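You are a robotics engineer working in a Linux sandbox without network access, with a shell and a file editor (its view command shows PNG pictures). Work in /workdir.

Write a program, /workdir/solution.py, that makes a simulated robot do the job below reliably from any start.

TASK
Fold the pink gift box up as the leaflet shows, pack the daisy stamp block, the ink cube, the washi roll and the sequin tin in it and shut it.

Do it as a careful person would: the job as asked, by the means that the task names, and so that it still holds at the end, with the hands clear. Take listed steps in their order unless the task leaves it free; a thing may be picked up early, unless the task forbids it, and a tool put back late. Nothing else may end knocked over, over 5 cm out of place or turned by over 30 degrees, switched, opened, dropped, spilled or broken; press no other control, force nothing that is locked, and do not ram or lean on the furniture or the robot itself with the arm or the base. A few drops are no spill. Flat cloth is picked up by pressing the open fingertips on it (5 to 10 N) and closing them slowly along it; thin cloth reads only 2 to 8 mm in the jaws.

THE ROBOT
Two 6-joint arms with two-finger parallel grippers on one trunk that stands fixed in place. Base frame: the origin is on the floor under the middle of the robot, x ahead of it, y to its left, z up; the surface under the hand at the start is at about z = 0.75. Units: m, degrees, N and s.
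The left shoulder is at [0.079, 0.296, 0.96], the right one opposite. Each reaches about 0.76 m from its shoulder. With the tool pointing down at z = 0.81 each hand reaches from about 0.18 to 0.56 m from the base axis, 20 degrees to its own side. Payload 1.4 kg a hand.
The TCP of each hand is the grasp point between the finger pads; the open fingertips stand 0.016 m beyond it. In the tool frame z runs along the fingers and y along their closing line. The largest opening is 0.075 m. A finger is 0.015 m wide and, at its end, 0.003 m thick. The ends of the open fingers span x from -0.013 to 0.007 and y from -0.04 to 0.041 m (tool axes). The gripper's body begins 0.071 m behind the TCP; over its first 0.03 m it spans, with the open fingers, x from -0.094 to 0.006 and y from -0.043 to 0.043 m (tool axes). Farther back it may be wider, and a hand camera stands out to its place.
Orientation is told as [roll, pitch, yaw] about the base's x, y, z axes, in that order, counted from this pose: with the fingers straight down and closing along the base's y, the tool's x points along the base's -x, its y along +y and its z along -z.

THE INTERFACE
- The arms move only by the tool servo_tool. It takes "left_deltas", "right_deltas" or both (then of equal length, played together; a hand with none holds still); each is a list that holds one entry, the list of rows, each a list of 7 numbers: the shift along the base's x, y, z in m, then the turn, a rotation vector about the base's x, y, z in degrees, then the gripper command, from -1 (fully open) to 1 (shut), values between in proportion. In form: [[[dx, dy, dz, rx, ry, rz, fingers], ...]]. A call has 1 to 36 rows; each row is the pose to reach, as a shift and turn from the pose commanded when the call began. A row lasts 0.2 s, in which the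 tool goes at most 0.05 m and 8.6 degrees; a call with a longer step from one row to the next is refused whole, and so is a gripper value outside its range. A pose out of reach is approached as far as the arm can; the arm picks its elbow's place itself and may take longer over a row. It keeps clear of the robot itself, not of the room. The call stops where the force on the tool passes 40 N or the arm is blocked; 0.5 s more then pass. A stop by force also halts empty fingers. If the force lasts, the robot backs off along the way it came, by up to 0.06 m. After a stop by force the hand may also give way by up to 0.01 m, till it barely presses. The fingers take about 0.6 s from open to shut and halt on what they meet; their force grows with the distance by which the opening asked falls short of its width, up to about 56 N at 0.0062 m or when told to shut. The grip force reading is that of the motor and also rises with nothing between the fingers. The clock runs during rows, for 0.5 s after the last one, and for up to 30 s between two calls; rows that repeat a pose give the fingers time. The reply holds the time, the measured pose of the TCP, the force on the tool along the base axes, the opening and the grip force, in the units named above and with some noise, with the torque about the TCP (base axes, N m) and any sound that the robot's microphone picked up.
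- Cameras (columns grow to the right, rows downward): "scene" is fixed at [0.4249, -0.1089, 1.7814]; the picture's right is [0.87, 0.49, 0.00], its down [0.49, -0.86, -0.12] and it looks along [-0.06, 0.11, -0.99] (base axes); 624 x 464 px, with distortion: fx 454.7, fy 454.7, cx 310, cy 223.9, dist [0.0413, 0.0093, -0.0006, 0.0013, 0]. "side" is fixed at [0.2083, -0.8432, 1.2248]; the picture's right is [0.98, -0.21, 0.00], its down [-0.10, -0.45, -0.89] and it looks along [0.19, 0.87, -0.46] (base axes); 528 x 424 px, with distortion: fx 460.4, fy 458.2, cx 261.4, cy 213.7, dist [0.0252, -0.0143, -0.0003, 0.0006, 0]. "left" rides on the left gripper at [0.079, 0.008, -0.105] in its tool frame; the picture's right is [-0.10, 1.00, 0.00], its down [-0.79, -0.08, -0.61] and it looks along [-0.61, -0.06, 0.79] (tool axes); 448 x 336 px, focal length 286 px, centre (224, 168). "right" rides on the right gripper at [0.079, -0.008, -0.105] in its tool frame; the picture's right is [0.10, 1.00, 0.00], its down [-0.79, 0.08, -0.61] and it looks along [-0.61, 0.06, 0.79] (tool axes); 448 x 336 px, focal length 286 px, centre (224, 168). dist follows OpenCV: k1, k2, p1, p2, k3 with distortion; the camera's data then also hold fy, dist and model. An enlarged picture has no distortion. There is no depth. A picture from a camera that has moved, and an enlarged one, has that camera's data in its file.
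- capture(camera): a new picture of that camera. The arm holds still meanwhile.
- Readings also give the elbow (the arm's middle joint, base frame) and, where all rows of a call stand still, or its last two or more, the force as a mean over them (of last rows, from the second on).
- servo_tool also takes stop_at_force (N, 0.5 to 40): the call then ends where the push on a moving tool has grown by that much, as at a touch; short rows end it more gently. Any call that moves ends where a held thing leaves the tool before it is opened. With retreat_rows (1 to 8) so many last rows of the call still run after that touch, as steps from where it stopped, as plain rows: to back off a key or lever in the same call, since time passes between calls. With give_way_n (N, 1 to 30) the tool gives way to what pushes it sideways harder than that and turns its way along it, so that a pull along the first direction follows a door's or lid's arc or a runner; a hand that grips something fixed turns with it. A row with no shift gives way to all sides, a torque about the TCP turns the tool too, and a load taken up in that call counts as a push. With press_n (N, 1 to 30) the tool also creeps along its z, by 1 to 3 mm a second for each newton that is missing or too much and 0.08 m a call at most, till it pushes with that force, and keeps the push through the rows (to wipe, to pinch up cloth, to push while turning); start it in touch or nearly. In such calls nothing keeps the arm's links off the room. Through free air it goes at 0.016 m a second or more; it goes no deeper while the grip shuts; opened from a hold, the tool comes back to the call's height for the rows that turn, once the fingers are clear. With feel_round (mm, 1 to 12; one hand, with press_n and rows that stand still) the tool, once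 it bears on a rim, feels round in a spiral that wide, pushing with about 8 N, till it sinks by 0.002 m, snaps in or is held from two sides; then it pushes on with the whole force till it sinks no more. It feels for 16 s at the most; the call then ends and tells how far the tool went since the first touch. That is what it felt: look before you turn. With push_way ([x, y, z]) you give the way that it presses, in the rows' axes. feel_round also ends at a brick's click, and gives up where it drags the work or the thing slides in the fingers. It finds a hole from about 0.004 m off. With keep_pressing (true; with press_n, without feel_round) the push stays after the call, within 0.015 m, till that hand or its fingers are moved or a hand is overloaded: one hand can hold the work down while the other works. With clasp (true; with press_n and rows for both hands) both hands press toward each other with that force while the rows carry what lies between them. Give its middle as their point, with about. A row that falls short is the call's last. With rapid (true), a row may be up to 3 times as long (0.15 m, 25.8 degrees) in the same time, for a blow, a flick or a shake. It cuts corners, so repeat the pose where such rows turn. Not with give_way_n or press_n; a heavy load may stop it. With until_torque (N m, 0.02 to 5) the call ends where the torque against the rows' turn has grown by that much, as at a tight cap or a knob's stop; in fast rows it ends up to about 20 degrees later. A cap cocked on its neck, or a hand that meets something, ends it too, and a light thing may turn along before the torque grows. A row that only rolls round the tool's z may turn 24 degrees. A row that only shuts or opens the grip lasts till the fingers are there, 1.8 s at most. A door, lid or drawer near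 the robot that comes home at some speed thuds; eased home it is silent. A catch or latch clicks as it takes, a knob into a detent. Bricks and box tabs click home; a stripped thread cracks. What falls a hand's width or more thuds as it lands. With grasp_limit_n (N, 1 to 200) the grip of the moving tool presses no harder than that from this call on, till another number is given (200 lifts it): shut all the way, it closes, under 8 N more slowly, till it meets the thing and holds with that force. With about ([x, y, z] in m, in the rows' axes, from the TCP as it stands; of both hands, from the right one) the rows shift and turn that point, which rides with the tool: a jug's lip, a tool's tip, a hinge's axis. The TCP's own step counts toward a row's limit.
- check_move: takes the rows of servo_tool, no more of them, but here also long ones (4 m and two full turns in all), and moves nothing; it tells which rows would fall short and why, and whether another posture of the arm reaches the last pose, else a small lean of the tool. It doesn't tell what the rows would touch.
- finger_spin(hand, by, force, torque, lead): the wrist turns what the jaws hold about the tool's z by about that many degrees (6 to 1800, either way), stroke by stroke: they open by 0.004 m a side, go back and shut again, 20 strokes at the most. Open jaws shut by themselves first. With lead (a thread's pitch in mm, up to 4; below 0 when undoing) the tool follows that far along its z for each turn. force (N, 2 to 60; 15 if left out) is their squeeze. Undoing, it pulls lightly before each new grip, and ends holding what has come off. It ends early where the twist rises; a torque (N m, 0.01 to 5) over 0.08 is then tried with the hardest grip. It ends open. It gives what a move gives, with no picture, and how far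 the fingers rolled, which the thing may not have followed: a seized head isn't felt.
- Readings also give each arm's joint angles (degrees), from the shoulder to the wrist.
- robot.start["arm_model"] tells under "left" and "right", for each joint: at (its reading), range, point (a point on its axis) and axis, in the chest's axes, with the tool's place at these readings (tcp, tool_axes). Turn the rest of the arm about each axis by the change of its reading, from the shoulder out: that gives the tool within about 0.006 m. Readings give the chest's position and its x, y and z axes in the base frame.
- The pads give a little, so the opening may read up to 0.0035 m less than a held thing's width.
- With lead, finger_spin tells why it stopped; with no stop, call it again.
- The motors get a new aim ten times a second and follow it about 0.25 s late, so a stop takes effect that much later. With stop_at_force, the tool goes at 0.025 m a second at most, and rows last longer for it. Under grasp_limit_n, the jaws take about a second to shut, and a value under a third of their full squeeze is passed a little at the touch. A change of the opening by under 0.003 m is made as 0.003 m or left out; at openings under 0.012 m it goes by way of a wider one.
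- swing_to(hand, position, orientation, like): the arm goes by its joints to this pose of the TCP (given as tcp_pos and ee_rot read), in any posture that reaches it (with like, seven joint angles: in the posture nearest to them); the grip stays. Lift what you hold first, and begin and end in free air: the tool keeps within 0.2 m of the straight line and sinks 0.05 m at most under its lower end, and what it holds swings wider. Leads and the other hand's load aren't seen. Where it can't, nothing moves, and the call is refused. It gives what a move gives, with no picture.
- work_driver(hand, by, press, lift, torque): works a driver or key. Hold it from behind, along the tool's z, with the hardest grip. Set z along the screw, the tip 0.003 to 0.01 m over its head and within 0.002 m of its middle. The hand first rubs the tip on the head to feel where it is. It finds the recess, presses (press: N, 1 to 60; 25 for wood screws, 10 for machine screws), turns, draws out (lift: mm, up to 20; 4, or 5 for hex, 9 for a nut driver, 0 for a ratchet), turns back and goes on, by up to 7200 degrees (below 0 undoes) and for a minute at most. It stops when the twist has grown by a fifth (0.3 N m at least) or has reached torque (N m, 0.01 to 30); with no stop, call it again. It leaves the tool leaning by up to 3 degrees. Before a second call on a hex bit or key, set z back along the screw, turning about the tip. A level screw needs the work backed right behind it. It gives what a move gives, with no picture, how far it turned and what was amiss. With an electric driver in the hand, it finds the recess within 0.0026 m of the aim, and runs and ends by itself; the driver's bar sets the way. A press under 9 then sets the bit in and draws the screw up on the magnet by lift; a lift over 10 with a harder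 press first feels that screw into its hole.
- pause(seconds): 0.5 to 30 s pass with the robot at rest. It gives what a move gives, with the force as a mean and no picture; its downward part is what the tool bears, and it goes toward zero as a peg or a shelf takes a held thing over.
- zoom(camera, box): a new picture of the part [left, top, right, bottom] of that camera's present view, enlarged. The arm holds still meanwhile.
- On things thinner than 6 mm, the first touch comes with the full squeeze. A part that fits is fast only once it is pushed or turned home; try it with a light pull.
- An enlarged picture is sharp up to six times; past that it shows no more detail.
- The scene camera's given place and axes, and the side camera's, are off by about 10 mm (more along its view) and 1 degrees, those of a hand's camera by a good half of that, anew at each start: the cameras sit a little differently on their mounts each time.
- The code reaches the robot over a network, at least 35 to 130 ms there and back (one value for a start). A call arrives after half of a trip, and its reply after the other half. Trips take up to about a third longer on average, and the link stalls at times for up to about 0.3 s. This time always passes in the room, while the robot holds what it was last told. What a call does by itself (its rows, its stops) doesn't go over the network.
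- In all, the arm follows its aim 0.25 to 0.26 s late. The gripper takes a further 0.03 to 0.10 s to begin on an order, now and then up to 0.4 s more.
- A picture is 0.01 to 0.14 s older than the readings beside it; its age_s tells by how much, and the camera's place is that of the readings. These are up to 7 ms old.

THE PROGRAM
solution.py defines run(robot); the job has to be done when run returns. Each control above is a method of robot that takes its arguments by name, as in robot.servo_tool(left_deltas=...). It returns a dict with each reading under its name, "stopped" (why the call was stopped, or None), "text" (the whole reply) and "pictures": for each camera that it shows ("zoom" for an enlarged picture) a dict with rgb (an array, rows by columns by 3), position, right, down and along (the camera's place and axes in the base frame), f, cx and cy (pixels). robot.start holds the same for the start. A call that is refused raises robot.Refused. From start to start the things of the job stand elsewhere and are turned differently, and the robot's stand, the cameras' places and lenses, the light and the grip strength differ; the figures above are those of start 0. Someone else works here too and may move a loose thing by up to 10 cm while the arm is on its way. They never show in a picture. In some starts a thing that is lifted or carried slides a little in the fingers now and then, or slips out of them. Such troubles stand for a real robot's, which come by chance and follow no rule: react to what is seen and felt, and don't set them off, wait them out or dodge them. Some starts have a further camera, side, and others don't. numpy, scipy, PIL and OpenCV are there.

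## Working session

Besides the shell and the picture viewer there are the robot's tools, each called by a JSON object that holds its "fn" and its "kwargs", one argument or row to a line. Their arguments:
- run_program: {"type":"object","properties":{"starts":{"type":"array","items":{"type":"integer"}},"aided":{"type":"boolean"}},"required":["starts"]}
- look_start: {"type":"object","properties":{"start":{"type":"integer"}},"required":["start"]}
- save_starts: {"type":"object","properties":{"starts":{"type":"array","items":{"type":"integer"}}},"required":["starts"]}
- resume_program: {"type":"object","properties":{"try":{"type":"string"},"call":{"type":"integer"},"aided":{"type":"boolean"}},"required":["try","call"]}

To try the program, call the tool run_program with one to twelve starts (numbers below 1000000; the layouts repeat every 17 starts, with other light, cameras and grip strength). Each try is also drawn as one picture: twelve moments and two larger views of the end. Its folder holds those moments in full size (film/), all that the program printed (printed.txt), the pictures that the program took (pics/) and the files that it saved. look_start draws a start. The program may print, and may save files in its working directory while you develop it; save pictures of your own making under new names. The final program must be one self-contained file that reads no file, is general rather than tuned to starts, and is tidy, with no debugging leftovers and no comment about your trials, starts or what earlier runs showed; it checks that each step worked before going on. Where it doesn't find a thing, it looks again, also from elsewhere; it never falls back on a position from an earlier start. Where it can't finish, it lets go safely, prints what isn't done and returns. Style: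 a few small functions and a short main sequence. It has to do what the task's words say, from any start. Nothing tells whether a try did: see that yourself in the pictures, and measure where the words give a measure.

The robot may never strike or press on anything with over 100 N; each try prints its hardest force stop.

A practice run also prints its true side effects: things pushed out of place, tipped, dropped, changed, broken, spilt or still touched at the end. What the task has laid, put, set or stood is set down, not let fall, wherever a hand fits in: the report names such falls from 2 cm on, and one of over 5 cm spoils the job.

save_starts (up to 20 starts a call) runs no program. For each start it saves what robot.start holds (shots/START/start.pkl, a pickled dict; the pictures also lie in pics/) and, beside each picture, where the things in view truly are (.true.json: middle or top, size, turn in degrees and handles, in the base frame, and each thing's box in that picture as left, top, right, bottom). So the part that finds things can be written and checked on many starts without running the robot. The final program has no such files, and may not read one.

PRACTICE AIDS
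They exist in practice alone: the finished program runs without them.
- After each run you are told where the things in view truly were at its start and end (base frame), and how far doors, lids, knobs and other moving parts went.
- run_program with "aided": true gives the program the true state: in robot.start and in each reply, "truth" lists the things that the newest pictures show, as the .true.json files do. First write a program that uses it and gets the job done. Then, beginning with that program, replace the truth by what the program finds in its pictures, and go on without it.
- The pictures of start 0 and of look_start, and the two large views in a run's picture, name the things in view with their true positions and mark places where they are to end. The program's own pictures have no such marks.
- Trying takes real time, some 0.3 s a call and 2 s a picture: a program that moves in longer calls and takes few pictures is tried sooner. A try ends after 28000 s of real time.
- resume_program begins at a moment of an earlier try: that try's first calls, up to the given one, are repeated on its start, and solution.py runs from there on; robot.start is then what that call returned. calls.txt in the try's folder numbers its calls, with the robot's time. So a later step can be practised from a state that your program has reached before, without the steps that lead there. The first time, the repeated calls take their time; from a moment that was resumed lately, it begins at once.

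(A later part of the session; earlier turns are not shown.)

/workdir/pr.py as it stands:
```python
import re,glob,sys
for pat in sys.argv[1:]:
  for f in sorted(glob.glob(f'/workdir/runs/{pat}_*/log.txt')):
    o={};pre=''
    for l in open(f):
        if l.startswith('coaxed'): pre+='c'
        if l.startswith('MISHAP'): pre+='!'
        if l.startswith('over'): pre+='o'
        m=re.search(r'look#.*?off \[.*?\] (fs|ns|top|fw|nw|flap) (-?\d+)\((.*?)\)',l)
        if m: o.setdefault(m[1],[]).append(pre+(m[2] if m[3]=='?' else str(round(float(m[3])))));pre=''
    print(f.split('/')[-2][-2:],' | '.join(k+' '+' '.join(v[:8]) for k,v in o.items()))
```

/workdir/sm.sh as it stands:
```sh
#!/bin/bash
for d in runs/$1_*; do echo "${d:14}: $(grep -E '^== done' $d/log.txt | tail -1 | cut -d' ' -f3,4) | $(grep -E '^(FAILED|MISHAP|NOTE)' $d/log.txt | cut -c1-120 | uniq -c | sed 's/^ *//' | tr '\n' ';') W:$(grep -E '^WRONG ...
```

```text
truly, at the start (base frame, m): pink gift box middle [0.393, -0.133, 0.751], turned -165.0 degrees; daisy stamp block middle [0.547, 0.223, 0.768], turned -144.0 degrees; pink gift box inside top [0.393, -0.135, 0.753], turned -165.0 degrees; ink cube middle [0.478, 0.181, 0.768], turned -154.0 degrees; washi roll middle [0.499, 0.299, 0.768], turned 32.0 degrees; sequin tin middle [0.431, 0.258, 0.767], turned -138.0 degrees; pink gift box right front ear middle [0.247, -0.055, 0.751], turned to -0.0 degrees (shut 90.0, open 0.0); pink gift box front wall middle [0.364, -0.026, 0.751], turned to -0.0 degrees (shut 90.0, open 0.0); pink gift box wall top middle [0.357, 0.001, 0.751], turned to -0.0 degrees (shut 90.0, open 0.0); pink gift box inner wall middle [0.35, 0.027, 0.751], turned to 0.0 degrees (shut 90.0, open 0.0); pink gift box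 right side middle [0.276, -0.164, 0.751], turned to 0.0 degrees (shut 90.0, open 0.0); order board middle [0.489, 0.24, 0.754], turned -148.0 degrees; pink gift box left front ear middle [0.48, 0.007, 0.751], turned to -0.0 degrees (shut 90.0, open 0.0); pink gift box right back ear middle [0.305, -0.27, 0.751], turned to 0.0 degrees (shut 90.0, open 0.0); pink gift box back wall middle [0.421, -0.24, 0.751], turned to -0.0 degrees (shut 90.0, open 0.0); pink gift box left side middle [0.509, -0.102, 0.751], turned to 0.0 degrees (shut 90.0, open 0.0)
truly, at the end (base frame, m): pink gift box middle [0.38, -0.148, 0.751], turned -179.0 degrees; daisy stamp block middle [0.338, -0.183, 0.763], turned -178.0 degrees; pink gift box inside top [0.38, -0.149, 0.753], turned -179.0 degrees; ink cube middle [0.419, -0.18, 0.763], turned -148.0 degrees; washi roll middle [0.337, -0.124, 0.763], turned -48.0 degrees; sequin tin middle [0.419, -0.119, 0.762], turned 154.0 degrees; pink gift box right back ear middle [0.312, -0.232, 0.776], turned to 89.5 degrees (shut 90.0, open 0.0); pink gift box back wall middle [0.382, -0.235, 0.776], turned to 87.9 degrees (shut 90.0, open 0.0); pink gift box left back ear middle [0.451, -0.23, 0.776], turned to 89.4 degrees (shut 90.0, open 0.0); pink gift box right lid wing middle [0.29, -0.154, 0.778], turned to 94.2 degrees (shut 90.0, open 0.0); pink gift box right side middle [0.284, -0.149, 0.776], turned to 89.6 degrees (shut 90.0, open 0.0); order board middle [0.488, 0.239, 0.754], turned -149.0 degrees; pink gift box lid middle [0.38, -0.155, 0.796], turned to 94.4 degrees (shut 90.0, open 0.0)
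truly, parts that move: pink gift box right front ear turns from 90 (shut) to 0 (open) degrees: -0 at the start, -18.5 to 150.2 on the way, 89.6 at the end; pink gift box front wall turns from 90 (shut) to 0 (open) degrees: -0 at the start, -0.1 to 90.9 on the way, 89.4 at the end; pink gift box wall top turns from 90 (shut) to 0 (open) degrees: -0 at the start, -0 to 98.3 on the way, 90.3 at the end; pink gift box inner wall turns from 90 (shut) to 0 (open) degrees: 0 at the start, -1.1 to 111 on the way, 88.9 at the end; pink gift box right side turns from 90 (shut) to 0 (open) degrees: 0 at the start, 0 to 142.6 on the way, 89.6 at the end; pink gift box left front ear turns from 90 (shut) to 0 (open) degrees: -0 at the start, -12 to 147.2 on the way, 89.6 at the end; pink gift box right back ear turns from 90 (shut) to 0 (open) degrees: 0 at the start, -18.5 to 151.8 on the way, 89.5 at the end; pink gift box back wall turns from 90 (shut) to 0 (open) degrees: -0 at the start, -0.5 to 90.5 on the way, 87.9 at the end

start 70: the program ran to its end; ended at 1674 s after 757 calls; force stops 0; side effects: none; picture: runs/121_start70/film.png
truly, at the start (base frame, m): pink gift box middle [0.389, -0.09, 0.751], turned 149.0 degrees; daisy stamp block middle [0.49, 0.223, 0.768], turned -167.0 degrees; pink gift box inside top [0.388, -0.092, 0.753], turned 149.0 degrees; ink cube middle [0.411, 0.211, 0.768], turned -177.0 degrees; washi roll middle [0.476, 0.312, 0.768], turned 9.0 degrees; sequin tin middle [0.397, 0.3, 0.767], turned -161.0 degrees; pink gift box right side middle [0.286, -0.027, 0.751], turned to 0.0 degrees (shut 90.0, open 0.0); pink gift box right back ear middle [0.229, -0.122, 0.751], turned to 0.0 degrees (shut 90.0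, open 0.0); pink gift box right front ear middle [0.345, 0.069, 0.751], turned to -0.0 degrees (shut 90.0, open 0.0); pink gift box back wall middle [0.331, -0.185, 0.751], turned to -0.0 degrees (shut 90.0, open 0.0); pink gift box front wall middle [0.447, 0.004, 0.751], turned to -0.0 degrees (shut 90.0, open 0.0); pink gift box right lid wing middle [0.18, -0.22, 0.751], turned to 0.0 degrees (shut 90.0, open 0.0); pink gift box wall top middle [0.461, 0.028, 0.751], turned to -0.0 degrees (shut 90.0, open 0.0); pink gift box lid middle [0.276, -0.275, 0.751], turned to -0.0 degrees (shut 90.0, open 0.0); pink gift box inner wall middle [0.475, 0.051, 0.751], turned to -0.0 degrees (shut 90.0, open 0.0); pink gift box left side middle [0.492, -0.153, 0.751], turned to 0.0 degrees (shut 90.0, open 0.0)
truly, at the end (base frame, m): pink gift box middle [0.393, -0.154, 0.751], turned -175.0 degrees; daisy stamp block middle [0.349, -0.188, 0.763], turned 96.0 degrees; pink gift box inside top [0.393, -0.155, 0.753], turned -175.0 degrees; ink cube middle [0.431, -0.178, 0.763], turned 110.0 degrees; washi roll middle [0.348, -0.127, 0.763], turned -70.0 degrees; sequin tin middle [0.431, -0.125, 0.762], turned 123.0 degrees; pink gift box back wall middle [0.4, -0.241, 0.776], turned to 87.5 degrees (shut 90.0, open 0.0); order board middle [0.444, 0.262, 0.754], turned -171.0 degrees; pink gift box right lid wing middle [0.302, -0.166, 0.777], turned to 91.9 degrees (shut 90.0, open 0.0); pink gift box right side middle [0.296, -0.162, 0.776], turned to 89.6 degrees (shut 90.0, open 0.0); pink gift box left back ear middle [0.469, -0.23, 0.775], turned to 89.4 degrees (shut 90.0, open 0.0); pink gift box lid middle [0.393, -0.161, 0.796], turned to 94.8 degrees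 (shut 90.0, open 0.0)
truly, parts that move: pink gift box right side turns from 90 (shut) to 0 (open) degrees: 0 at the start, 0 to 144.6 on the way, 89.6 at the end; pink gift box right back ear turns from 90 (shut) to 0 (open) degrees: 0 at the start, -23.8 to 153.1 on the way, 89.4 at the end; pink gift box right front ear turns from 90 (shut) to 0 (open) degrees: -0 at the start, -23.9 to 151.4 on the way, 89.6 at the end; pink gift box back wall turns from 90 (shut) to 0 (open) degrees: -0 at the start, -0.4 to 90.5 on the way, 87.5 at the end; pink gift box front wall turns from 90 (shut) to 0 (open) degrees: -0 at the start, -0.1 to 90.9 on the way, 89.4 at the end; pink gift box right lid wing turns from 90 (shut) to 0 (open) degrees: 0 at the start, 0 to 154.1 on the way, 91.9 at the end; pink gift box wall top turns from 90 (shut) to 0 (open) degrees: -0 at the start, -0 to 98.4 on the way, 93.7 at the end; pink gift box lid turns from 90 (shut) to 0 (open) degrees: -0 at the start, -0.7 to 94.8 on the way, 94.8 at the end

start 72: the program ran to its end; ended at 1651 s after 715 calls; force stops 0; side effects: none; picture: runs/121_start72/film.png
truly, at the start (base frame, m): pink gift box middle [0.431, -0.19, 0.751], turned 141.0 degrees; daisy stamp block middle [0.361, 0.151, 0.768], turned 20.0 degrees; pink gift box inside top [0.43, -0.191, 0.753], turned 141.0 degrees; ink cube middle [0.438, 0.173, 0.768], turned 10.0 degrees; washi roll middle [0.386, 0.065, 0.768], turned -164.0 degrees; sequin tin middle [0.463, 0.087, 0.767], turned 26.0 degrees; pink gift box right side middle [0.338, -0.113, 0.751], turned to 0.0 degrees (shut 90.0, open 0.0); pink gift box right back ear middle [0.268, -0.198, 0.751], turned to 0.0 degrees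 (shut 90.0, open 0.0); pink gift box back wall middle [0.361, -0.275, 0.751], turned to -0.0 degrees (shut 90.0, open 0.0); order board middle [0.412, 0.119, 0.754], turned 16.0 degrees; pink gift box right front ear middle [0.41, -0.026, 0.751], turned to -0.0 degrees (shut 90.0, open 0.0); pink gift box front wall middle [0.502, -0.104, 0.751], turned to -0.0 degrees (shut 90.0, open 0.0); pink gift box right lid wing middle [0.206, -0.289, 0.751], turned to 0.0 degrees (shut 90.0, open 0.0); pink gift box lid middle [0.294, -0.357, 0.751], turned to -0.0 degrees (shut 90.0, open 0.0); pink gift box left side middle [0.524, -0.266, 0.751], turned to 0.0 degrees (shut 90.0, open 0.0); pink gift box wall top middle [0.519, -0.083, 0.751], turned to -0.0 degrees (shut 90.0, open 0.0)
truly, at the end (base frame, m): pink gift box middle [0.383, -0.156, 0.751], turned -178.0 degrees; daisy stamp block middle [0.342, -0.188, 0.763], turned 2.0 degrees; pink gift box inside top [0.383, -0.158, 0.753], turned -178.0 degrees; ink cube middle [0.423, -0.185, 0.763], turned -57.0 degrees; washi roll middle [0.343, -0.131, 0.763], turned 150.0 degrees; sequin tin middle [0.421, -0.129, 0.762], turned -29.0 degrees; pink gift box right back ear middle [0.317, -0.242, 0.776], turned to 89.4 degrees (shut 90.0, open 0.0); pink gift box back wall middle [0.386, -0.244, 0.776], turned to 87.4 degrees (shut 90.0, open 0.0); pink gift box left back ear middle [0.455, -0.237, 0.775], turned to 89.4 degrees (shut 90.0, open 0.0); pink gift box right lid wing middle [0.293, -0.163, 0.78], turned to 94.4 degrees (shut 90.0, open 0.0); pink gift box right side middle [0.287, -0.159, 0.776], turned to 89.6 degrees (shut 90.0, open 0.0); pink gift box lid middle [0.384, -0.163, 0.799], turned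 to 93.0 degrees (shut 90.0, open 0.0)
truly, parts that move: pink gift box right side turns from 90 (shut) to 0 (open) degrees: 0 at the start, 0 to 142 on the way, 89.6 at the end; pink gift box right back ear turns from 90 (shut) to 0 (open) degrees: 0 at the start, -16.7 to 151.8 on the way, 89.4 at the end; pink gift box back wall turns from 90 (shut) to 0 (open) degrees: -0 at the start, -0.4 to 90.5 on the way, 87.4 at the end; pink gift box right front ear turns from 90 (shut) to 0 (open) degrees: -0 at the start, -16.7 to 152.5 on the way, 89.6 at the end; pink gift box front wall turns from 90 (shut) to 0 (open) degrees: -0 at the start, -0.1 to 91.4 on the way, 89.4 at the end; pink gift box right lid wing turns from 90 (shut) to 0 (open) degrees: 0 at the start, 0 to 158.4 on the way, 94.4 at the end; pink gift box lid turns from 90 (shut) to 0 (open) degrees: -0 at the start, -0.4 to 93.3 on the way, 93 at the end; pink gift box left side turns from 90 (shut) to 0 (open) degrees: 0 at the start, 0 to 143.8 on the way, 90.3 at the end
```

```bash
cd /workdir && ./sm.sh 121 && python3 pr.py 121 && cut -c1-220 runs/121_start63/log.txt | tail -40; cat runs/121_start63/printed.txt | tail -5 | cut -c1-200
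```

```text
44: 7 shut_lid | 1 MISHAP the far side would not stand up |  the right arm was held up ['lay_over', 'play']; W:
55: 7 shut_lid |  W:place,back,
57: 7 shut_lid |  W:back,
61: 7 shut_lid |  W:far side,far side,
63:  | 3 MISHAP the right hand could not be trued up |  the right hand could not be trued up ['calibrate'];1 FAILED prepare Stuck('the right hand could not be trued up') ; W:
65: 7 shut_lid |  W:
66: 7 shut_lid | 1 NOTE not seen ink cube; W:
67: 7 shut_lid |  W:back,
68: 7 shut_lid | 1 NOTE the sequin tin is not held well; W:lid,
69: 7 shut_lid | 1 MISHAP the near side would not stand up |  the right arm was held up ['stroke', 'play'];1 MISHAP the front wall did not lock |  the left arm was held up ['click_tabs', 'go', 'play']; W:lid,
70: 7 shut_lid |  W:near front ear,
72: 7 shut_lid | 1 NOTE the daisy stamp block is not held well; W:near front ear,back,
44 fs 31 70 !74 o86 86 | ns 1 c4 28 50 74 o86 | top 22 | fw 11 34 65 o93 | nw 32 64 o94 | flap 20 53 o70
55 fs 31 71 o85 85 | ns 24 40 74 o86 | top 0 21 | fw 20 40 77 o96 | nw 32 66 o94 | flap 33 66
57 fs 25 40 81 o85 85 | ns 25 40 76 o86 | top 0 17 | fw 12 30 46 76 o92 | nw 32 68 o92 | flap 32 70
61 fs 31 82 o87 88 | ns 27 50 74 o86 | top 1 1 21 | fw 32 66 o95 | nw 34 75 o94 | flap 37 78
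63 
65 fs 27 64 o83 83 | ns 27 44 75 o86 | top 1 18 | fw 26 42 76 o94 | nw 32 64 o92 | flap 33 69
66 fs 30 66 o86 85 | ns 26 40 74 o86 | top 0 0 0 0 0 1 17 | fw 33 62 o94 | nw 34 64 o92 | flap 33 62
67 fs 18 36 72 o86 86 | ns 25 39 74 o86 | top 0 1 18 | fw 31 62 o92 | nw 33 65 o92 | flap 32 65
68 fs 22 37 83 o86 85 | ns 23 34 66 o84 | top 0 1 19 | fw 2 c4 30 36 73 o93 | nw 0 c1 33 68 o93 | flap 10 37 74
69 fs 17 32 70 o84 83 | ns !0 c1 22 35 74 o85 | top 0 1 0 0 0 0 18 | fw !0 c1 30 61 o95 | nw 0 c1 32 66 o95 | flap 9 36 76
70 fs 28 62 o83 o86 86 | ns 24 39 74 o86 | top 0 0 13 18 | fw 31 37 73 o94 | nw 28 52 o92 | flap 32 62
72 fs 30 67 o86 86 | ns 24 41 73 o85 | top 1 23 | fw 0 c2 33 47 77 o93 | nw 34 67 o95 | flap 32 67
blank [ 431.3 -176.8] [29.2 25.7 -2.   0.8  1.3 -1.9  1.6 -1.   0.1] 154.80505957741875
room 256 609 1303 [482.1 147. ] [532  60]
  look#1 [ 431. -177.] 10.0 sc 153 off [0 0 0 0 0]  #cam 
mount [-2.3  4.  -5.2 -0.6]
128.01414744160084 169.19729529232671 207.72220614921986 223.93735128448105 254.10051026503123 252.10897028171644 cal right [ 0.1 -0.2  0.8  2.3  1.3 -0.8 -0.  -0.1  0.  -0.2  0.2 -0.1 19.1 14.5  7.9  0.3 -1.6  0.2  0.1 
MISHAP the right hand could not be trued up |  the right hand could not be trued up ['calibrate']
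  look#2 [ 431. -177.] 10.0 sc 158 off [0 0 0 0 0]  #cam 
  look#3 [ 431. -177.] 10.0 sc 152 off [0 0 0 0 0]  #cam 
mount [ 0.1 -0.   0.   0.1]
128.60382731850206 165.5604886794275 209.69810719670826 231.7005023116471 255.62023006057527 267.4106709762 cal right [ 0.2 -0.4  1.4  1.8  1.3 -0.8  0.1 -0.1  0.1  0.1  0.2 -0.  19.1 14.8  9.6  0.3 -1.4  0.3  0.2 -0.  -
MISHAP the right hand could not be trued up |  the right hand could not be trued up ['calibrate']
  look#4 [ 431. -177.] 10.0 sc 158 off [0 0 0 0 0]  #cam 
  look#5 [ 431. -177.] 10.0 sc 152 off [0 0 0 0 0]  #cam 
mount [0. 0. 0. 0.]
129.14199264524686 167.9646434816746 209.77391524336707 234.21601720886827 258.9524436135059 273.30214646954494 cal right [ 0.2 -0.2  1.2  1.9  1.3 -0.8  0.1 -0.   0.1 -0.1  0.1 -0.  19.4 15.   9.8  0.3 -1.5  0.3  0.1 -0
MISHAP the right hand could not be trued up |  the right hand could not be trued up ['calibrate']
  look#6 [ 431. -177.] 10.0 sc 160 off [0 0 0 0 0]  #cam 
FAILED prepare Stuck('the right hand could not be trued up') 
```

```bash
cd /workdir && cat src/d_eye.py
```

```text
# ---------------------------------------------------------------- seeing

class View:
    """A picture, with the place of its camera and maps for finding the card's edges."""

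    def __init__(self, picture, camera):
        self.rgb, self.camera = picture["rgb"], camera
        self.focal, self.centre = picture["f"], np.array([picture["cx"], picture["cy"]])
        r, g, b = cv2.GaussianBlur(self.rgb.astype(np.float32), (0, 0), 0.7).transpose(2, 0, 1)
        self.tint = 0.65 * r + 0.35 * b - g
        self.pink = self.tint / (g + 20)
        dark = cv2.morphologyEx(np.uint8(r < 62), cv2.MORPH_OPEN, np.ones((7, 7)))
        self.clear = 1 - cv2.dilate(dark, np.ones((9, 9))).astype(np.float32)

    def hide(self, joints):
        """Leave out what an arm with these joints covers."""
        joints = apply(inv(self.camera), joints)
        for link in zip(joints, joints[1:]):
            width = 100 * self.focal / np.mean(link, 0)[2]
            cv2.polylines(self.clear, [np.int32(self.pixels(np.array(link)))], False, 0, int(width))

    def pixels(self, points):
        """Where points given in the camera's frame appear."""
        return points[..., :2] / np.maximum(points[..., 2:], 1) * self.focal + self.centre

    def nearest_edges(self, pixels, normals, reach):
        """How far along each normal the pink ends; very far where it does not."""
        t = np.arange(-reach - 3, reach + 3.1, 0.5)
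        line = pixels[:, None] + normals[:, None] * t[:, None]
        tint, pink, clear = (sample(image, line) for image in (self.tint, self.pink, self.clear))
        drop = 1 - (0.6 * tint[:, 8:-4] + 0.4 * tint[:, 10:-2]) / np.maximum(tint[:, 2:-10], 1)
        slope = tint[:, 4:-8] - tint[:, 8:-4]
        good = (slope >= np.roll(slope, 1, 1)) & (slope > np.roll(slope, -1, 1)) & (slope > 2)
        good &= (pink[:, :-12] > 0.1) & (clear[:, 6:-6] + clear[:, 12:] > 1.99) & (drop > 0.3)
        merit = good * (1 + np.minimum(drop, 0.8) - 0.5 * abs(t[6:-6]) / reach)
        near = merit.argmax(1)[:, None] + np.arange(3, 9)
        weight = np.take_along_axis(np.maximum(-np.diff(tint), 1e-6), near, 1)
        return np.where(good.any(1), (weight * t[near]).sum(1) / weight.sum(1) + 0.25, 1e4)


def sample(image, pixels):
    return cv2.remap(image, np.float32(pixels - 0.5), None, cv2.INTER_LINEAR)


def on_rim(poses, offset=0, face=RIM_FACE):
    """The rim points of the panels; poses and points are in a camera's frame."""
    facing = -np.sign((poses[:, :3, 2] * poses[:, :3, 3]).sum(1))
    points = RIM + offset + HALF_CARD * np.outer(face * facing[RIM_PANEL], Z)
    return np.einsum("nij,nj->ni", poses[RIM_PANEL, :3, :3], points) + poses[RIM_PANEL, :3, 3]


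def card_depth(poses, points):
    """At what fraction of the way to each point the line of sight first meets card."""
    depth = np.full(len(points), np.inf)
    for back, panel in zip(inv(poses), PANELS.values()):
        rays = points @ back[:3, :3].T
        t = (np.sign(back[2, 3]) * HALF_CARD - back[2, 3]) / (rays[:, 2] + 1e-9)
        met = (t > 0) & inside(panel[3], back[:3, 3] + rays * t[:, None])
        depth[met] = np.minimum(depth, t)[met]
    return depth


def measure_edges(view, poses, reach):
    """The rim points where the pink should be seen to end: number, pixel, normal, offset of the edge seen."""
    def on_card(pixels):
        return np.isfinite(card_depth(poses, np.insert(pixels - view.centre, 2, view.focal, axis=1)))

    points, outer = on_rim(poses), on_rim(poses, RIM_NORMAL)
    pixels, distances = view.pixels(points), norm(points, axis=1)
    cut_shows = RIM_CUT & (((outer - points) * points).sum(1) < -0.25 * distances)
    across = view.pixels(np.where(cut_shows[:, None], on_rim(poses, 0, -RIM_FACE), outer)) - pixels
    normals = (view.pixels(on_rim(poses, np.cross(Z, RIM_NORMAL))) - pixels) @ [[0, -1], [1, 0]]
    normals *= (np.sign((across * normals).sum(1)) / (norm(normals, axis=1) + 1e-9))[:, None]
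    shown = (card_depth(poses, points) > 1 - 2 / distances) & (points[:, 2] > 30) & on_card(pixels - 4 * normals)
    shown &= cut_shows | (RIM_FACE > 0) & ~on_card(pixels + 5 * normals)
    shown = np.flatnonzero(shown & (sample(view.clear, pixels[None])[0] > 0.99))
    offsets = view.nearest_edges(pixels[shown], normals[shown], reach) if len(shown) else np.zeros(0)
    return shown, pixels[shown], normals[shown], offsets


def extent(pixels):
    """How much edge these pixels stand for; where they crowd together they count once."""
    return (1 / np.exp(-(cdist(pixels, pixels) / 6) ** 2).sum(1)).sum()


def fit_edges(views, model, spread, x, reaches):
    """Fit x so that model(x), the panel poses in each view's frame, lies on the edges seen.

    Returns x and a score that weighs the edges met against those missed.
    """
    for reach in reaches:
        now, moved = model(x), [model(x + 0.01 * e) for e in np.eye(len(x))]
        found = []
        for k, view in enumerate(views):
            shown, pixels, normals, offsets = measure_edges(view, now[k], reach)
            J = [((view.pixels(on_rim(m[k])[shown]) - pixels) * normals).sum(1) * 100 for m in moved]
            found.append((np.transpose(J), offsets, pixels + 1e4 * k))
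        (J, offsets, pixels), step = map(np.concatenate, zip(*found)), 0 * x
        for sharpness in range(2, 8):
            weight = (2 / reach / (1 + ((offsets - J @ step) * sharpness / reach) ** 2)) ** 2
            known = J.T @ (J * weight[:, None]) + np.diag(spread ** -2.0)
            step = np.linalg.solve(known, J.T @ (weight * offsets) - x / spread ** 2)
        x = x + step
    met = abs(offsets - J @ step) < 1.5
    return x, extent(pixels[met]) - 0.7 * extent(pixels[~met])


CELL = 4
GRID = np.stack(np.meshgrid(np.arange(0, 900, CELL), np.arange(-800, 600, CELL), [0], indexing="ij"), -1)[:, :, 0]


def from_above(view, image, height, grid=GRID):
    return sample(image, view.pixels(apply(inv(view.camera), grid + height * Z)))


# How far the scene camera, then each view from a hand, may be shifted and turned.
CAMERA_SPREAD = [1, 1, 0.1, 0.01, 0.01, 0.01] + [1.5, 1.5, 1.5, 0.4, 0.4, 0.4] * 2
# Creases that move together, and how they may stand.
STATES = {"front": [("front", "top", "inner"), (0, 0, 0), (0, 16, 0), (25, 16, 0), (50, 16, 0),
                    (52, 55, 10), (52, 55, 55), (90, 82, 97)],
          "lid": [("lid", "back", "flap"), (94, 88, 86), (86, 89, 90), (75, 89, 80),
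                  *((lid, back, 70) for lid in (0, 20, 40, 60) for back in (35, 60, 85))]}


class Bench:
    """The robot's arms and cameras, and what is known of the box."""

    def __init__(self, robot):
        self.robot, self.left, self.right = robot, Arm(robot, "left"), Arm(robot, "right")
        self.left.other, self.right.other = self.right, self.left
        self.scene, self.scene_fix = robot.start["pictures"]["scene"], np.eye(4)
        self.place, self.angles = np.eye(4), dict.fromkeys(PANELS, 0.0)

    def scene_view(self, points=None):
        """An undistorted picture from the scene camera, enlarged to the given points."""
        size = np.array(self.scene["rgb"].shape[1::-1])
        corners = np.array([0 * size, size])
        if points is not None:
            whole = View(self.scene, self.scene_fix @ stated_pose(self.scene))
            pixels = whole.pixels(apply(inv(whole.camera), points))
            corners = np.clip([pixels.min(0) - 25, pixels.max(0) + 25], [[0], [40]], [size - 40, size])
        picture = self.robot.zoom(camera="scene", box=corners.astype(int).ravel().tolist())["pictures"]["zoom"]
        view = View(picture, self.scene_fix @ stated_pose(picture))
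        for arm in self.left, self.right:
            view.hide(arm.chain(arm.q)[1][1:4])
        return view

    def hand_view(self, arm):
        picture = self.robot.capture(camera=arm.name)["pictures"][arm.name]
        posture = arm.solve(stated_pose(picture) @ inv(arm.stated_mount), arm.q, False)[0], arm.way
        view = View(picture, arm.true_camera(*posture, arm.errors))
        view.posture = posture
        return view

    def crease(self, name):
        """A frame on a panel's crease: x points into the parent panel, z out of its inner face."""
        parent, out, distance, _ = PANELS[name]
        T = panel_poses(self.place, self.angles)[list(PANELS).index(parent)]
        return T @ pose(distance * out, np.c_[-out, np.cross(out, Z), Z])

    def card(self):
        return on_rim(panel_poses(self.place, self.angles))

    def middle(self, name):
        """A panel's middle in the box's frame."""
        return apply(inv(self.place), self.card()[RIM_PANEL == list(PANELS).index(name)].mean(0))

    def search(self, view, turns=180):
        """Where the box lies roughly, by its shape from above."""
        seen = np.float32(from_above(view, view.pink, 3) > 0.15) - 0.5 * from_above(view, view.clear, 3)
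        slant = (self.place - view.camera)[:2, 3] / view.camera[2, 3]
        matches = []
        for yaw in yaw_of(self.place) + np.arange(-turns, turns, 4):
            shape = np.zeros((181, 181), np.float32)
            for T, panel in zip(panel_poses(pose(R=turn(Z, yaw)), self.angles), PANELS.values()):
                corners = panel[3] @ T[:3, :2].T + T[:3, 3]
                cv2.fillPoly(shape, [np.int32((corners[:, :2] + corners[:, 2:] * slant)[:, ::-1] / CELL + 90.5)], 1)
            overlap = cv2.filter2D(seen, -1, shape, borderType=cv2.BORDER_CONSTANT)
            matches.append((overlap.max(), yaw, overlap.argmax()))
        _, yaw, cell = max(matches)
        return pose(GRID.reshape(-1, 3)[cell], turn(Z, yaw))

    def guesses(self, name):
        """How a crease, and those that move with it, may stand."""
        if name in STATES:
            return [dict(zip(STATES[name][0], state)) for state in STATES[name][1:]]
        side = {PANELS[name][0]: self.angles[PANELS[name][0]]} if name.endswith("ear") else {}
        return [{name: angle, **side} for angle in range(0, 91, 10)]

    def fit(self, views, place, guess):
        """The score, place and crease angles of the box that fits the views best, near a guess."""
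        angles = {**self.angles, **guess}
        names = [name for name in PANELS if name in guess or name.endswith("ear") or angles[name] > 5]
        spread = np.r_[20, 20, 8, [12 if name in guess else 3 for name in names], CAMERA_SPREAD[:6 * len(views)]]

        def box(x):
            changed = {name: angles[name] + change for name, change in zip(names, x[3:])}
            return place @ pose((x[0], x[1], 0), turn(Z, x[2])), {**angles, **changed}

        def model(x):
            poses, errors = panel_poses(*box(x)), x[3 + len(names):].reshape(-1, 6)
            return [inv(view.camera @ nudge(error)) @ poses for view, error in zip(views, errors)]

        x, score = fit_edges(views, model, spread, 0 * spread, (30, 20, 12, 7, 4, 3))
        place, angles = box(x)
        self.last_x = {**getattr(self, 'last_x', {}), score: x[9 + len(names):]}  #dev
        return score, place, {name: angles[name] for name in guess}

    def look(self, name=None, *hand_views):
        """Measure where the box lies and how far a crease is folded, from above and from the hands."""
        views = [self.scene_view(self.card()), *hand_views]
        keep('look', views=[(cv2.imencode('.jpg', v.rgb, [1, 97])[1].ravel(), v.focal, v.centre, v.camera) for v in views], place=self.place, angles=dict(self.angles), name=name, truth=self.robot.truth, to_mine=getattr(self, 'to_mine', None), joints=[a.chain(a.q)[1] for a in (self.left, self.right)])  #dev
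        self.last_x = {}  #dev
        found = self.search(views[0], 32)
        places = [self.place, found] if norm(between(self.place, found)) > 20 else [self.place]
        if len(places) > 1: log('  elsewhere?', between(self.place, found))  #dev
        fits = [self.fit(views, place, guess) for place in places for guess in (self.guesses(name) if name else [{}])]
        score, place, angles = max(fits, key=lambda fit: fit[0])
        if score < 10:
            log('  look#%d low' % _kept[0], score)  #dev
            raise Stuck("the box is not seen as it should be")
        self.place = place
        self.angles.update(angles)
        report(self, list(angles), score, self.last_x[score])  #dev
        return views[0]

    def let_go(self):
        """Take both hands off the work. A hand that is held up on its way tries once more."""
        for move in Arm.ease, Arm.park, Arm.park:
            for arm in self.left, self.right:
                with suppress(Stuck):
                    move(arm)


def find_blank(bench):
    """Find the flat blank exactly, and true the scene camera up on it."""
    view = bench.scene_view(apply(bench.place, RIM))

    def place(x):
        return bench.place @ pose((x[0], x[1], 0), turn(Z, x[2]))

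    x, score = fit_edges([view], lambda x: [inv(view.camera @ nudge(x[3:])) @ panel_poses(place(x), bench.angles)],
                         np.r_[50, 50, 20, 10, 10, 20, 1, 1, 0.5], np.zeros(9), (20, 12, 7, 4, 3, 3))
    log('blank', place(x)[:2, 3], x, score)  #dev
    if score < 70:
        raise Stuck("the flat box was not found")
    bench.place, bench.scene_fix = place(x), view.camera @ nudge(x[3:]) @ inv(view.camera) @ bench.scene_fix


def true_mount(views, mount):
    """Where the camera sits on the hand, from where it sees the corners of the open fingertips."""
    corners = np.array([[6.4, -38.7, 15], [6.4, 38.7, 15]])
    red = np.float32(np.percentile([view.rgb[..., 0] for view in views], 60, axis=0))
    window = np.stack(np.meshgrid(np.arange(-35, 35, 0.25), np.arange(-45, 45, 0.25)), -1)

    def expected(x):
        return views[0].pixels(apply(inv(pose(x[:3], turn(Z, x[3])) @ mount), corners))

    seen = []
    for pixel in expected(np.zeros(4)):
        patch = sample(red, pixel + window)
        parts = cv2.connectedComponents(np.uint8(patch < (patch[-1].min() + np.median(patch[:40])) / 2))[1]
        finger = parts == parts[-1, patch[-1].argmin()]
        top = finger.any(1).argmax()
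        seen.append(pixel + [window[top, finger[top + 6], 0].mean(), window[top, 0, 1]])
    x = least_squares(lambda x: (expected(x) - seen).ravel(), np.zeros(4)).x
    log('mount', x)  #dev
    return pose(x[:3], turn(Z, x[3])) @ mount


def calibrate(bench, arm, viewpoints):
    """Learn from views of the flat blank how far the arm's readings are off."""
    place, flat, views = bench.place, panel_poses(bench.place, bench.angles), []
    for at, R in viewpoints:
        arm.travel(np.eye(4), at, R, 75, height=90)
        views.append(bench.hand_view(arm))
    arm.park()
    bench.look()
    if norm(between(place, bench.place)) > 2.5:
        raise Stuck("the box was moved")
    arm.mount = true_mount(views, arm.mount)

    def refit(errors, count, reaches):
        def model(x):
            return [inv(arm.true_camera(*view.posture, x)) @ flat for view in views[:count]]
        errors, score = fit_edges(views[:count], model, ERROR_SPREAD, errors, reaches)
        return score, tuple(errors)

    wrist_errors = [np.r_[0, 0, 0, a, b, np.zeros(19)] for a in (-5, 0, 5) for b in (-4, 0, 4)]
    score, errors = max(refit(errors, 2, (40, 30, 20, 12, 7, 4)) for errors in wrist_errors)
    for count in range(3, len(views) + 1):
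        score, errors = refit(np.array(errors), count, (25, 12, 6, 3))
        log(score, end=' ')  #dev
    log('cal', arm.name, np.array(errors))  #dev
    if score < 35 * len(views):
        raise Stuck(f"the {arm.name} hand could not be trued up")
    arm.errors = np.array(errors)


# Log ratios red/green and green/blue, counted from those of the table.
COLOURS = {"table": (0, 0), "board": (0.14, 0.26), "card": (0.36, -0.08), "card in shade": (0.6, 0.05),
           "daisy stamp block": (0.28, 0.32), "sequin tin": (0.07, 0.5),
           "ink cube": (-0.36, -0.42), "washi roll": (-0.33, 0.4)}
# Width of each thing, and how far down from its top it keeps its colour.
THINGS = {"daisy stamp block": (45, 14), "ink cube": (34, 9), "washi roll": (46, 19), "sequin tin": (42, 0)}
SQUARE = "daisy stamp block", "ink cube"
BOARD, HEIGHT = 9, 19  # how high the board and the things are


def colour_mask(view, name):
    logs = np.log(cv2.GaussianBlur(np.float32(view.rgb), (0, 0), 0.8) + 8)
    ratios = logs[..., :2] - logs[..., 1:]

    def commonest(colour):
        lit = ratios[view.clear > 0]
        for spread in (0.12, 0.08, 0.06, 0.04, 0.04):
            colour = np.median([colour, *lit[norm(lit - colour, axis=1) < spread][::20]], axis=0)
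        return colour

    ratios -= commonest((0.05, 0.09))
    ratios *= np.clip(norm(COLOURS["board"]) / norm(commonest(COLOURS["board"])), 0.8, 1.3)
    nearest = np.argmin([norm(ratios - colour, axis=2) for colour in COLOURS.values()], 0)
    return np.float32(nearest == list(COLOURS).index(name))


def find_thing(bench, view, name):
    """The pose of a thing's foot, or None where it is not seen whole."""
    width, depth = THINGS[name]
    mask = colour_mask(view, name)
    cell = cv2.blur(from_above(view, mask, BOARD + HEIGHT), (width // CELL,) * 2).argmax()
    patch = (GRID[:121, :121] - GRID[60, 60]) / CELL + GRID.reshape(-1, 3)[cell]
    patch[..., 2] = BOARD if inside(cv2.convexHull(bench.board)[:, 0], patch[60])[60] else HALF_CARD
    foot = np.ones(patch.shape[:2], np.uint8)
    for height in (HEIGHT, HEIGHT - depth):
        seen = cv2.blur(from_above(view, mask, height, patch), (3, 3)) > 0.5
        seen = cv2.morphologyEx(np.uint8(seen), cv2.MORPH_CLOSE, np.ones((9, 9)))
        outlines = cv2.findContours(seen, cv2.RETR_EXTERNAL, cv2.CHAIN_APPROX_NONE)[0]
        if not outlines:
            return None
        foot *= cv2.fillConvexPoly(0 * seen, cv2.convexHull(max(outlines, key=len)), 1)
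    if not 0.45 < foot.sum() / width ** 2 < 1.35:
        return None
    points = patch[foot > 0]
    return pose(points.mean(0), turn(Z, cv2.minAreaRect(np.float32(points[:, :2]))[2]))


def find_room(bench):
    """Find the table's near edge and the board. Away from the robot, the table is free as far as the blank lies."""
    view, (x, y) = bench.scene_view(), bench.place[:2, 3]
    shade = np.log(from_above(view, np.float32(view.rgb[..., 1]), 0) + 10)[:, abs(GRID[0, :, 1] - y) < 350]
    steps, places = np.median(abs(shade[2:] - shade[:-2]), axis=1), GRID[1:-1, 0, 0]
    steps *= (x - 300 < places) & (places < x - 155)
    bench.edge = places[steps > 0.5 * steps.max()].max()
    bench.far = apply(bench.place, RIM)[:, 0].max()
    wood = np.uint8(cv2.blur(from_above(view, colour_mask(view, "board"), 8), (3, 3)) > 0.4)
    near = (GRID[..., 0] > bench.edge) & (norm(GRID - apply(bench.place, 300 * Y), axis=2) < 400)
    _, parts, stats, _ = cv2.connectedComponentsWithStats(wood * near)
    if len(stats) < 2:
        raise Stuck("the board with the things was not found")
    bench.board = GRID[parts == 1 + stats[1:, cv2.CC_STAT_AREA].argmax()][:, :2]
    log('room', bench.edge, round(bench.far), len(bench.board), bench.board.mean(0), bench.board[bench.board[:, 1].argmin()])  #dev
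```

```bash
cd /workdir && for d in runs/121_*; do echo "${d:14}: $(grep -E '^blank' $d/log.txt | awk '{printf "%d ", $NF}') | $(grep -E ' cal ' $d/log.txt | sed 's/\[.*//' | awk '{for(i=1;i<=NF;i++) if ($i+0>0) printf "%d ", $i; else printf "%s ", $i; printf "| "}') minlook $(grep -oE 'sc [0-9]+' $d/log.txt | cut -c4- | sort -n | head -3 | tr '\n' ' ')"; done; cat src/b_arm.py
```

```text
44: 115  | 124 172 219 219 256 302 cal right | 161 189 246 288 337 372 cal left |  minlook 13 25 26 
55: 145  | 140 189 237 277 321 368 cal right | 150 194 208 257 304 324 cal left |  minlook 51 54 58 
57: 125  | 135 190 230 253 272 328 cal right | 186 235 319 363 391 428 cal left |  minlook 45 53 65 
61: 141  | 115 166 219 256 293 345 cal right | 156 193 223 279 336 381 cal left |  minlook 25 32 55 
63: 154  | 128 169 207 223 254 252 cal right | 128 165 209 231 255 267 cal right | 129 167 209 234 258 273 cal right |  minlook 152 152 153 
65: 118  | 133 178 228 269 324 380 cal right | 151 195 209 269 335 363 cal left |  minlook 51 60 77 
66: 152  | 133 183 232 276 343 383 cal right | 157 191 244 286 338 401 cal left |  minlook 43 71 83 
67: 144  | 158 199 258 303 367 421 cal right | 175 231 291 354 406 443 cal left |  minlook 49 51 88 
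68: 136  | 157 190 245 289 338 393 cal right | 162 207 246 315 346 396 cal left |  minlook 46 49 51 
69: 152  | 136 179 216 242 289 339 cal right | 194 261 314 312 362 cal left |  minlook 65 77 96 
70: 135  | 138 183 231 272 306 356 cal right | 153 190 230 296 350 408 cal left |  minlook 23 52 81 
72: 134  | 136 184 241 277 318 354 cal right | 155 195 214 274 340 344 cal left |  minlook 42 48 70 


# ---------------------------------------------------------------- the arms

JOINTS = [0, 1, 3, 4, 5, 6]
STIFFNESS = np.radians([80, 80, 80, 10, 10, 10]) * 1000  # N mm per degree
FRICTION = np.array([0.37, 0.31, 0.33, 0.8, 0.85, 0.9])  # degrees that a joint trails
FRICTION_PER_LEVER = np.array([0, 2.33, 2.3, 5, 5, 0]) / 1000
SAG_PER_LEVER = np.array([0, 2.5, 0, 9, 13, 0]) / 1000
FLEX = np.array([0.06, 0.05, 0.05, 0.9, 1, 0.9]) / 1000  # degrees per N mm that the readings miss
BACKLASH = 0.11
MOST_LEAD = 30  # degrees by which a push may turn the commanded pose
# Spread of what is calibrated: joint zeros, joint gains, arm base, camera mount.
ERROR_SPREAD = np.r_[[1.5] * 3, [4] * 3, [0.5] * 6, [20] * 3, [1.5] * 3, [0.5] * 6]
TIPS = pose(16 * Z)
HAND = [(6, -43, -75), (6, 43, -75), (-97, -43, -75), (-97, 43, -75), (79, 0, -105)]
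TRUNK = 188  # the hand has to stay ahead of this x
PARKED = np.array([-50, 10, 90, 75, 90, 0])


def in_short_steps(last, rows):
    steps = []
    for goal, fingers in rows:
        step = between(last, goal)
        n = int(max(norm(step[:3]) / 48, norm(step[3:]) / 8.2)) + 1
        steps += [(advance(last, step * (k + 1) / n), fingers) for k in range(n)]
        last = goal
    return steps


class Arm:
    """A soft arm, steered by where its fingertips truly are.

    Moves are given in `frame`. They lead the point between the fingertips or, with
    finger = 1 or -1, the tip on that side of the tool's y.
    """

    def __init__(self, robot, name):
        self.robot, self.name, self.reply = robot, name, robot.start
        model, chest = robot.start["arm_model"][name], world(robot.start["chest position"])
        self.home, ranges, points, axes = (np.array(model[key])[JOINTS]
                                           for key in ("at", "range", "point", "axis"))
        self.low, self.high = ranges.T
        self.low[2] = 38  # a straighter elbow does not follow its commands
        self.points, self.axes = points * 1000 + chest, axes / norm(axes, axis=1)[:, None]
        tool_axes = Rotation.from_matrix(np.transpose(model["tool_axes"])).as_matrix()
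        self.tool = self.command = pose(np.array(model["tcp"]) * 1000 + chest, tool_axes)
        self.mount = self.stated_mount = inv(self.tool) @ stated_pose(robot.start["pictures"][name])
        self.errors, self.frame = np.zeros(len(ERROR_SPREAD)), np.eye(4)
        self.q, self.way, self.trim = self.home.copy(), np.zeros(6), np.zeros(6)
        self.gap, self.finger, self.push, self.clicked = 75.0, 0, np.zeros(3), False
        self.rows, self.at_rest, self.squeeze, self.adrift, self.other = [], [], 25, False, None

    def chain(self, q):
        """The TCP as the robot reads it, and each joint's place and axis."""
        T, points, axes = np.eye(4), [], []
        for point, axis, angle in zip(self.points, self.axes, q - self.home):
            points.append(apply(T, point))
            axes.append(T[:3, :3] @ axis)
            T = T @ about(point, axis, angle)
        return T @ self.tool, np.array(points), np.array(axes)

    def torques(self, q, point, force):
        T, points, axes = self.chain(q)
        return force @ np.cross(axes, apply(T, point) - points).T

    def true_tool(self, q, way=0, errors=None):
        e = self.errors if errors is None else errors
        slack = SAG_PER_LEVER * self.torques(q, (-44, 0, -120), -Z) - BACKLASH * way
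        q = q + slack + e[:6] + e[6:12] * np.radians(q - self.home)
        return pose(400 * X) @ nudge(e[12:18]) @ pose(-400 * X) @ self.chain(q)[0]

    def true_camera(self, q, way, errors):
        return self.true_tool(q, way, errors) @ nudge(errors[18:]) @ self.mount

    def solve(self, goal, q, true=True):
        """Joint readings that bring the TCP to the goal, and what is then missing."""
        low, high = (self.low + 3, self.high - 3) if true else (self.low - 30, self.high + 30)
        for _ in range(40):
            T, points, axes = self.chain(q)
            miss = between(self.true_tool(q) if true else T, goal) * [1, 1, 1, 2, 2, 2]
            if norm(miss) < 0.03:
                break
            J = np.c_[np.radians(np.cross(axes, T[:3, 3] - points)), 2 * axes].T
            for joint in (2, 5, 3, 0):
                step = np.linalg.solve(J.T @ J + 0.003 * np.eye(6), J.T @ miss)
                if q[joint] == (high if step[joint] > 0 else low)[joint]:
                    J[:, joint] = 0
            step /= max(1, abs(step).max() / 15)
            q = np.clip(q + step, low, high)
        return q, norm(miss)

    def reaches(self, T):
        q, miss = self.solve(T @ inv(TIPS), self.home)
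        return miss < 1 and apply(self.chain(q)[0], HAND)[:, 0].min() > TRUNK

    def offset(self, point):
        """How far the hand's body truly is from where it is read, with the fingers at a point."""
        q = self.solve(pose(point, DOWN), self.home)[0]
        return apply(self.true_tool(q) - self.chain(q)[0], -75 * Z)

    def first_reachable(self, frame, points, turns):
        """The first of the turns in which the fingertips reach all points."""
        for R in turns:
            if all(self.reaches(frame @ pose(at, R)) for at in points):
                return R
        raise Stuck(f"the {self.name} hand cannot reach")

    def heading(self, point):
        return np.degrees(np.arctan2(point[1] - self.points[0, 1], point[0] - self.points[0, 0]))

    def read(self, key):
        return np.array(self.reply[f"{self.name}_{key}"])

    def joints(self):
        R = Rotation.from_euler("xyz", self.read("ee_rot"), degrees=True).as_matrix() @ DOWN
        return self.solve(pose(world(self.read("tcp_pos")), R), self.read("joint angles")[JOINTS], False)[0]

    def opening(self):
        return self.read("opening") * 1000

    def led(self):
        return TIPS @ pose(self.finger * self.gap / 2 * Y)

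    def aim(self, q=None):
        return inv(self.frame) @ self.true_tool(self.q if q is None else q) @ self.led()

    def at(self):
        return self.aim(self.joints() - FLEX * self.load())[:3, 3]

    def levers(self):
        """The joint torques for a push of 1 N along x, y and z."""
        return self.torques(self.q + self.errors[:6], self.led()[:3, 3], np.eye(3))

    def load(self):
        torques = self.push @ self.levers()
        return torques / max(1, norm(torques * (1 / STIFFNESS + FLEX) @ self.chain(self.q)[2]) / MOST_LEAD)

    def queue(self, q, grip=None):
        """Add a row that leads the joints by their friction and by the push that is wanted."""
        self.way = np.clip(self.way + 12 * (q - self.q), -1, 1)
        self.trim *= np.exp(-abs(q - self.q) / 6)
        self.q = q
        lead = self.friction() * self.way + self.trim + self.load() * (1 / STIFFNESS + FLEX)
        goal = self.chain(np.clip(q + lead, self.low + 1, self.high - 1))[0]
        self.rows.append((goal, np.clip(1 - (self.gap if grip is None else grip) / 37.5, -1, 1)))

    def friction(self):
        return FRICTION + FRICTION_PER_LEVER * abs(self.torques(self.q, (-44, 0, -131), -Z))

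    def plan(self, at=None, R=None, gap=None, push=None, grip=None, pace=12, rows=1):
        """Queue a straight move; what is left out stays. `grip` is an opening asked short of `gap`."""
        first, gap0, push0 = self.aim(), self.gap, self.push
        step = between(first, pose(first[:3, 3] if at is None else at, first[:3, :3] if R is None else R))
        gap = gap0 if gap is None else gap
        push = push0 if push is None else self.frame[:3, :3] @ push
        n = int(np.ceil(max(rows, norm(step[:3]) / pace, norm(step[3:]) / min(pace / 2.5, 8),
                            abs(gap - gap0) / min(pace, 20), norm((push - push0) / [1.2, 1.2, 4]))))
        for t in np.arange(1, n + 1) / n:
            self.gap, self.push = gap0 + (gap - gap0) * t, push0 + (push - push0) * t
            q, miss = self.solve(self.frame @ advance(first, step * t) @ inv(self.led()), self.q)
            if miss > 2: log('IK short', self.name, round(miss), q)  #dev
            if miss > 15:
                raise Stuck(f"the {self.name} hand cannot reach")
            self.queue(q, grip)
        return self

    def play(self, squeeze=25):
        """Send the queued rows; go on where card merely slid from the grip."""
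        rows, self.rows, self.squeeze, stops = self.rows, [], squeeze, 0
        while rows:
            rows, self.at_rest = in_short_steps(self.command, rows), []
            done, self.at_rest = self.send(rows[:36]), rows[-1:]
            (goal, fingers), rows, text = rows[done - 1], rows[done:], self.reply["text"]
            if "left the tool" in text and stops < 8:
                step, stops = between(self.command, goal), stops + 1
                rows[:0] = [(advance(self.command, step * (k + 1) / 8), fingers) for k in range(8)]
            elif "would meet" in text and norm(between(self.command, self.at_rest[0][0])) < 40:
                return
            elif "would meet" in text or self.reply["stopped"]:
                self.q, self.push, self.way, self.trim = self.joints(), 0 * Z, np.zeros(6), np.zeros(6)
                self.at_rest = [(self.command, fingers)]
                raise Stuck(f"the {self.name} arm was held up")

    def send(self, rows):
        """Make one call, keep track of the commanded pose and tell how many rows were played."""
        deltas = [np.r_[between(self.command, T) / [1e3, 1e3, 1e3, 1, 1, 1], fingers].tolist() for T, fingers in rows]
        self.reply = self.other.reply = self.robot.servo_tool(**{f"{self.name}_deltas": [deltas]},
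                                                              grasp_limit_n=self.squeeze)
        remarks(self.reply)  #dev
        text, poses = self.reply["text"], [self.command, *(T for T, _ in rows)]
        ended = re.search(r"stopped in row (\d+)|row (\d+): the arm would meet[^;]*; short by ([\d.]+)", text)
        done = int(ended[1] or ended[2]) if ended else len(rows)
        self.command, self.clicked = poses[done], self.clicked or "click" in text
        self.adrift |= bool(self.reply["stopped"]) or "out of reach" in text
        if self.reply["stopped"]:
            self.recover(poses[done - 1:done + 1])
        elif ended:
            back = between(poses[done], poses[done - 1])
            self.command = advance(poses[done], back * min(1, 1000 * float(ended[3]) / (norm(back[:3]) + 0.1)))
        return done

    def recover(self, step):
        """A stop sets both arms' commands to where they stood; the moving one has run on a little since."""
        first, last = (self.solve(T, self.q, False)[0] for T in step)
        run_on = np.clip(1.25 * (last - first), -self.friction(), self.friction())
        self.command, other, reply = self.chain(self.joints() - run_on)[0], self.other, self.reply
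        other.command, other.adrift, other.rows = other.chain(other.joints())[0], True, other.at_rest
        other.play(other.squeeze)
        self.reply = reply

    def go(self, *args, squeeze=25, **kwargs):
        self.plan(*args, **kwargs).play(squeeze)

    def follow(self, at, R=None, gap=None, more=0, least=-8, most=8):
        """A short move that pushes harder, within limits, as far as the card has kept the fingers from their aim."""
        axes = self.frame[:3, :3]
        levers = axes.T @ self.levers()
        give = np.radians(levers / STIFFNESS) @ levers.T + np.eye(3)
        push = self.push @ axes + more + np.linalg.solve(give, self.aim()[:3, 3] - self.at())
        self.go(at, R, gap, np.clip(push, least, most), rows=2)

    def settle(self, within=1.2):
        """Trim away what friction has left between the aim and the readings."""
        for _ in range(3):
            if norm(self.at() - self.aim()[:3, 3]) < within:
                break
            miss, friction = self.q - self.joints(), self.friction()
            held = friction * self.way + self.trim + miss
            off = abs(miss) > [0.05, 0.05, 0.07, 0.12, 0.15, 0.3]
            self.way = np.where(off, np.sign(miss), self.way)
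            trim = np.where(held * self.way > 0.6 * friction, held, 0.85 * friction * self.way)
            self.trim = np.where(off, np.clip(trim - friction * self.way, -friction, friction), self.trim)
            self.go()

    def swing(self, q, height):
        """Queue a move through free air, joint by joint, that stays above a height."""
        first = self.q
        n = int(abs(q - first).max() / 5) + 2
        for t in np.arange(1, n + 1) / n:
            self.queue(self.raised(first + (q - first) * (0.5 - cos(180 * t) / 2), height))

    def raised(self, q, height):
        T = self.true_tool(q)
        return self.solve(pose(max(0, height - (T @ TIPS)[2, 3]) * Z) @ T, q)[0]

    def rise(self, height):
        """Go up into free air. After a stop the commanded pose is unknown, so it is set anew there."""
        self.push = 0 * Z
        self.swing(self.raised(self.q, height), -50)
        if self.adrift:
            self.play()
            position = self.command[:3, 3] / 1000 + 0.75 * Z
            orientation = Rotation.from_matrix(self.command[:3, :3] @ DOWN).as_euler("xyz", degrees=True)
            with suppress(self.robot.Refused):
                self.reply = self.robot.swing_to(hand=self.name, like=self.read("joint angles").tolist(),
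                                                 position=position.tolist(), orientation=orientation.tolist())
                remarks(self.reply)  #dev
                self.adrift = False

    def travel(self, frame, at, R, gap, finger=0, height=100):
        """Rise, cross over at a safe height and come down to a pose in a new frame."""
        self.rise(height)
        self.frame, self.gap, self.finger = frame, gap, finger
        q, miss = self.solve(frame @ pose(at, R) @ inv(self.led()), self.home)
        if miss > 15:
            raise Stuck(f"the {self.name} hand cannot reach")
        self.swing(self.raised(q, height), height)
        self.plan().go(at, R, rows=2)

    def ease(self):
        """Stop pushing, then stop gripping."""
        if self.push.any():
            self.go(push=0 * Z)
        if self.read("grasp_force") > 3:
            self.go(gap=min(75, self.opening() + 14), rows=3)

    def park(self):
        if abs(self.q - PARKED).max() > 1:
            self.ease()
            self.rise(200)
            self.gap = 75
            self.swing(PARKED, 180)
            self.play()

    def press(self, force):
        """Bear down. Where the robot takes that for a block, a lighter push has to do."""
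        for share in 1, 0.8, 0.65:
            with suppress(Stuck):
                self.go(push=-share * force * Z)
                if self.read("ft_force")[2] < 34:
                    return
        raise Stuck(f"the {self.name} hand could not bear down")

    def touch(self, **grip):
        """Come down until the fingers bear, and take where they stand as the aim."""
        x, y, z = self.aim()[:3, 3]
        for height in np.arange(z - 3, -30, -3):
            self.go((x, y, height), **grip)
            if self.read("ft_force")[2] > 2 and self.at()[2] - self.aim()[2, 3] > 4:
                self.q = self.joints()
                return
        raise Stuck("the fingers found nothing to bear on")
```

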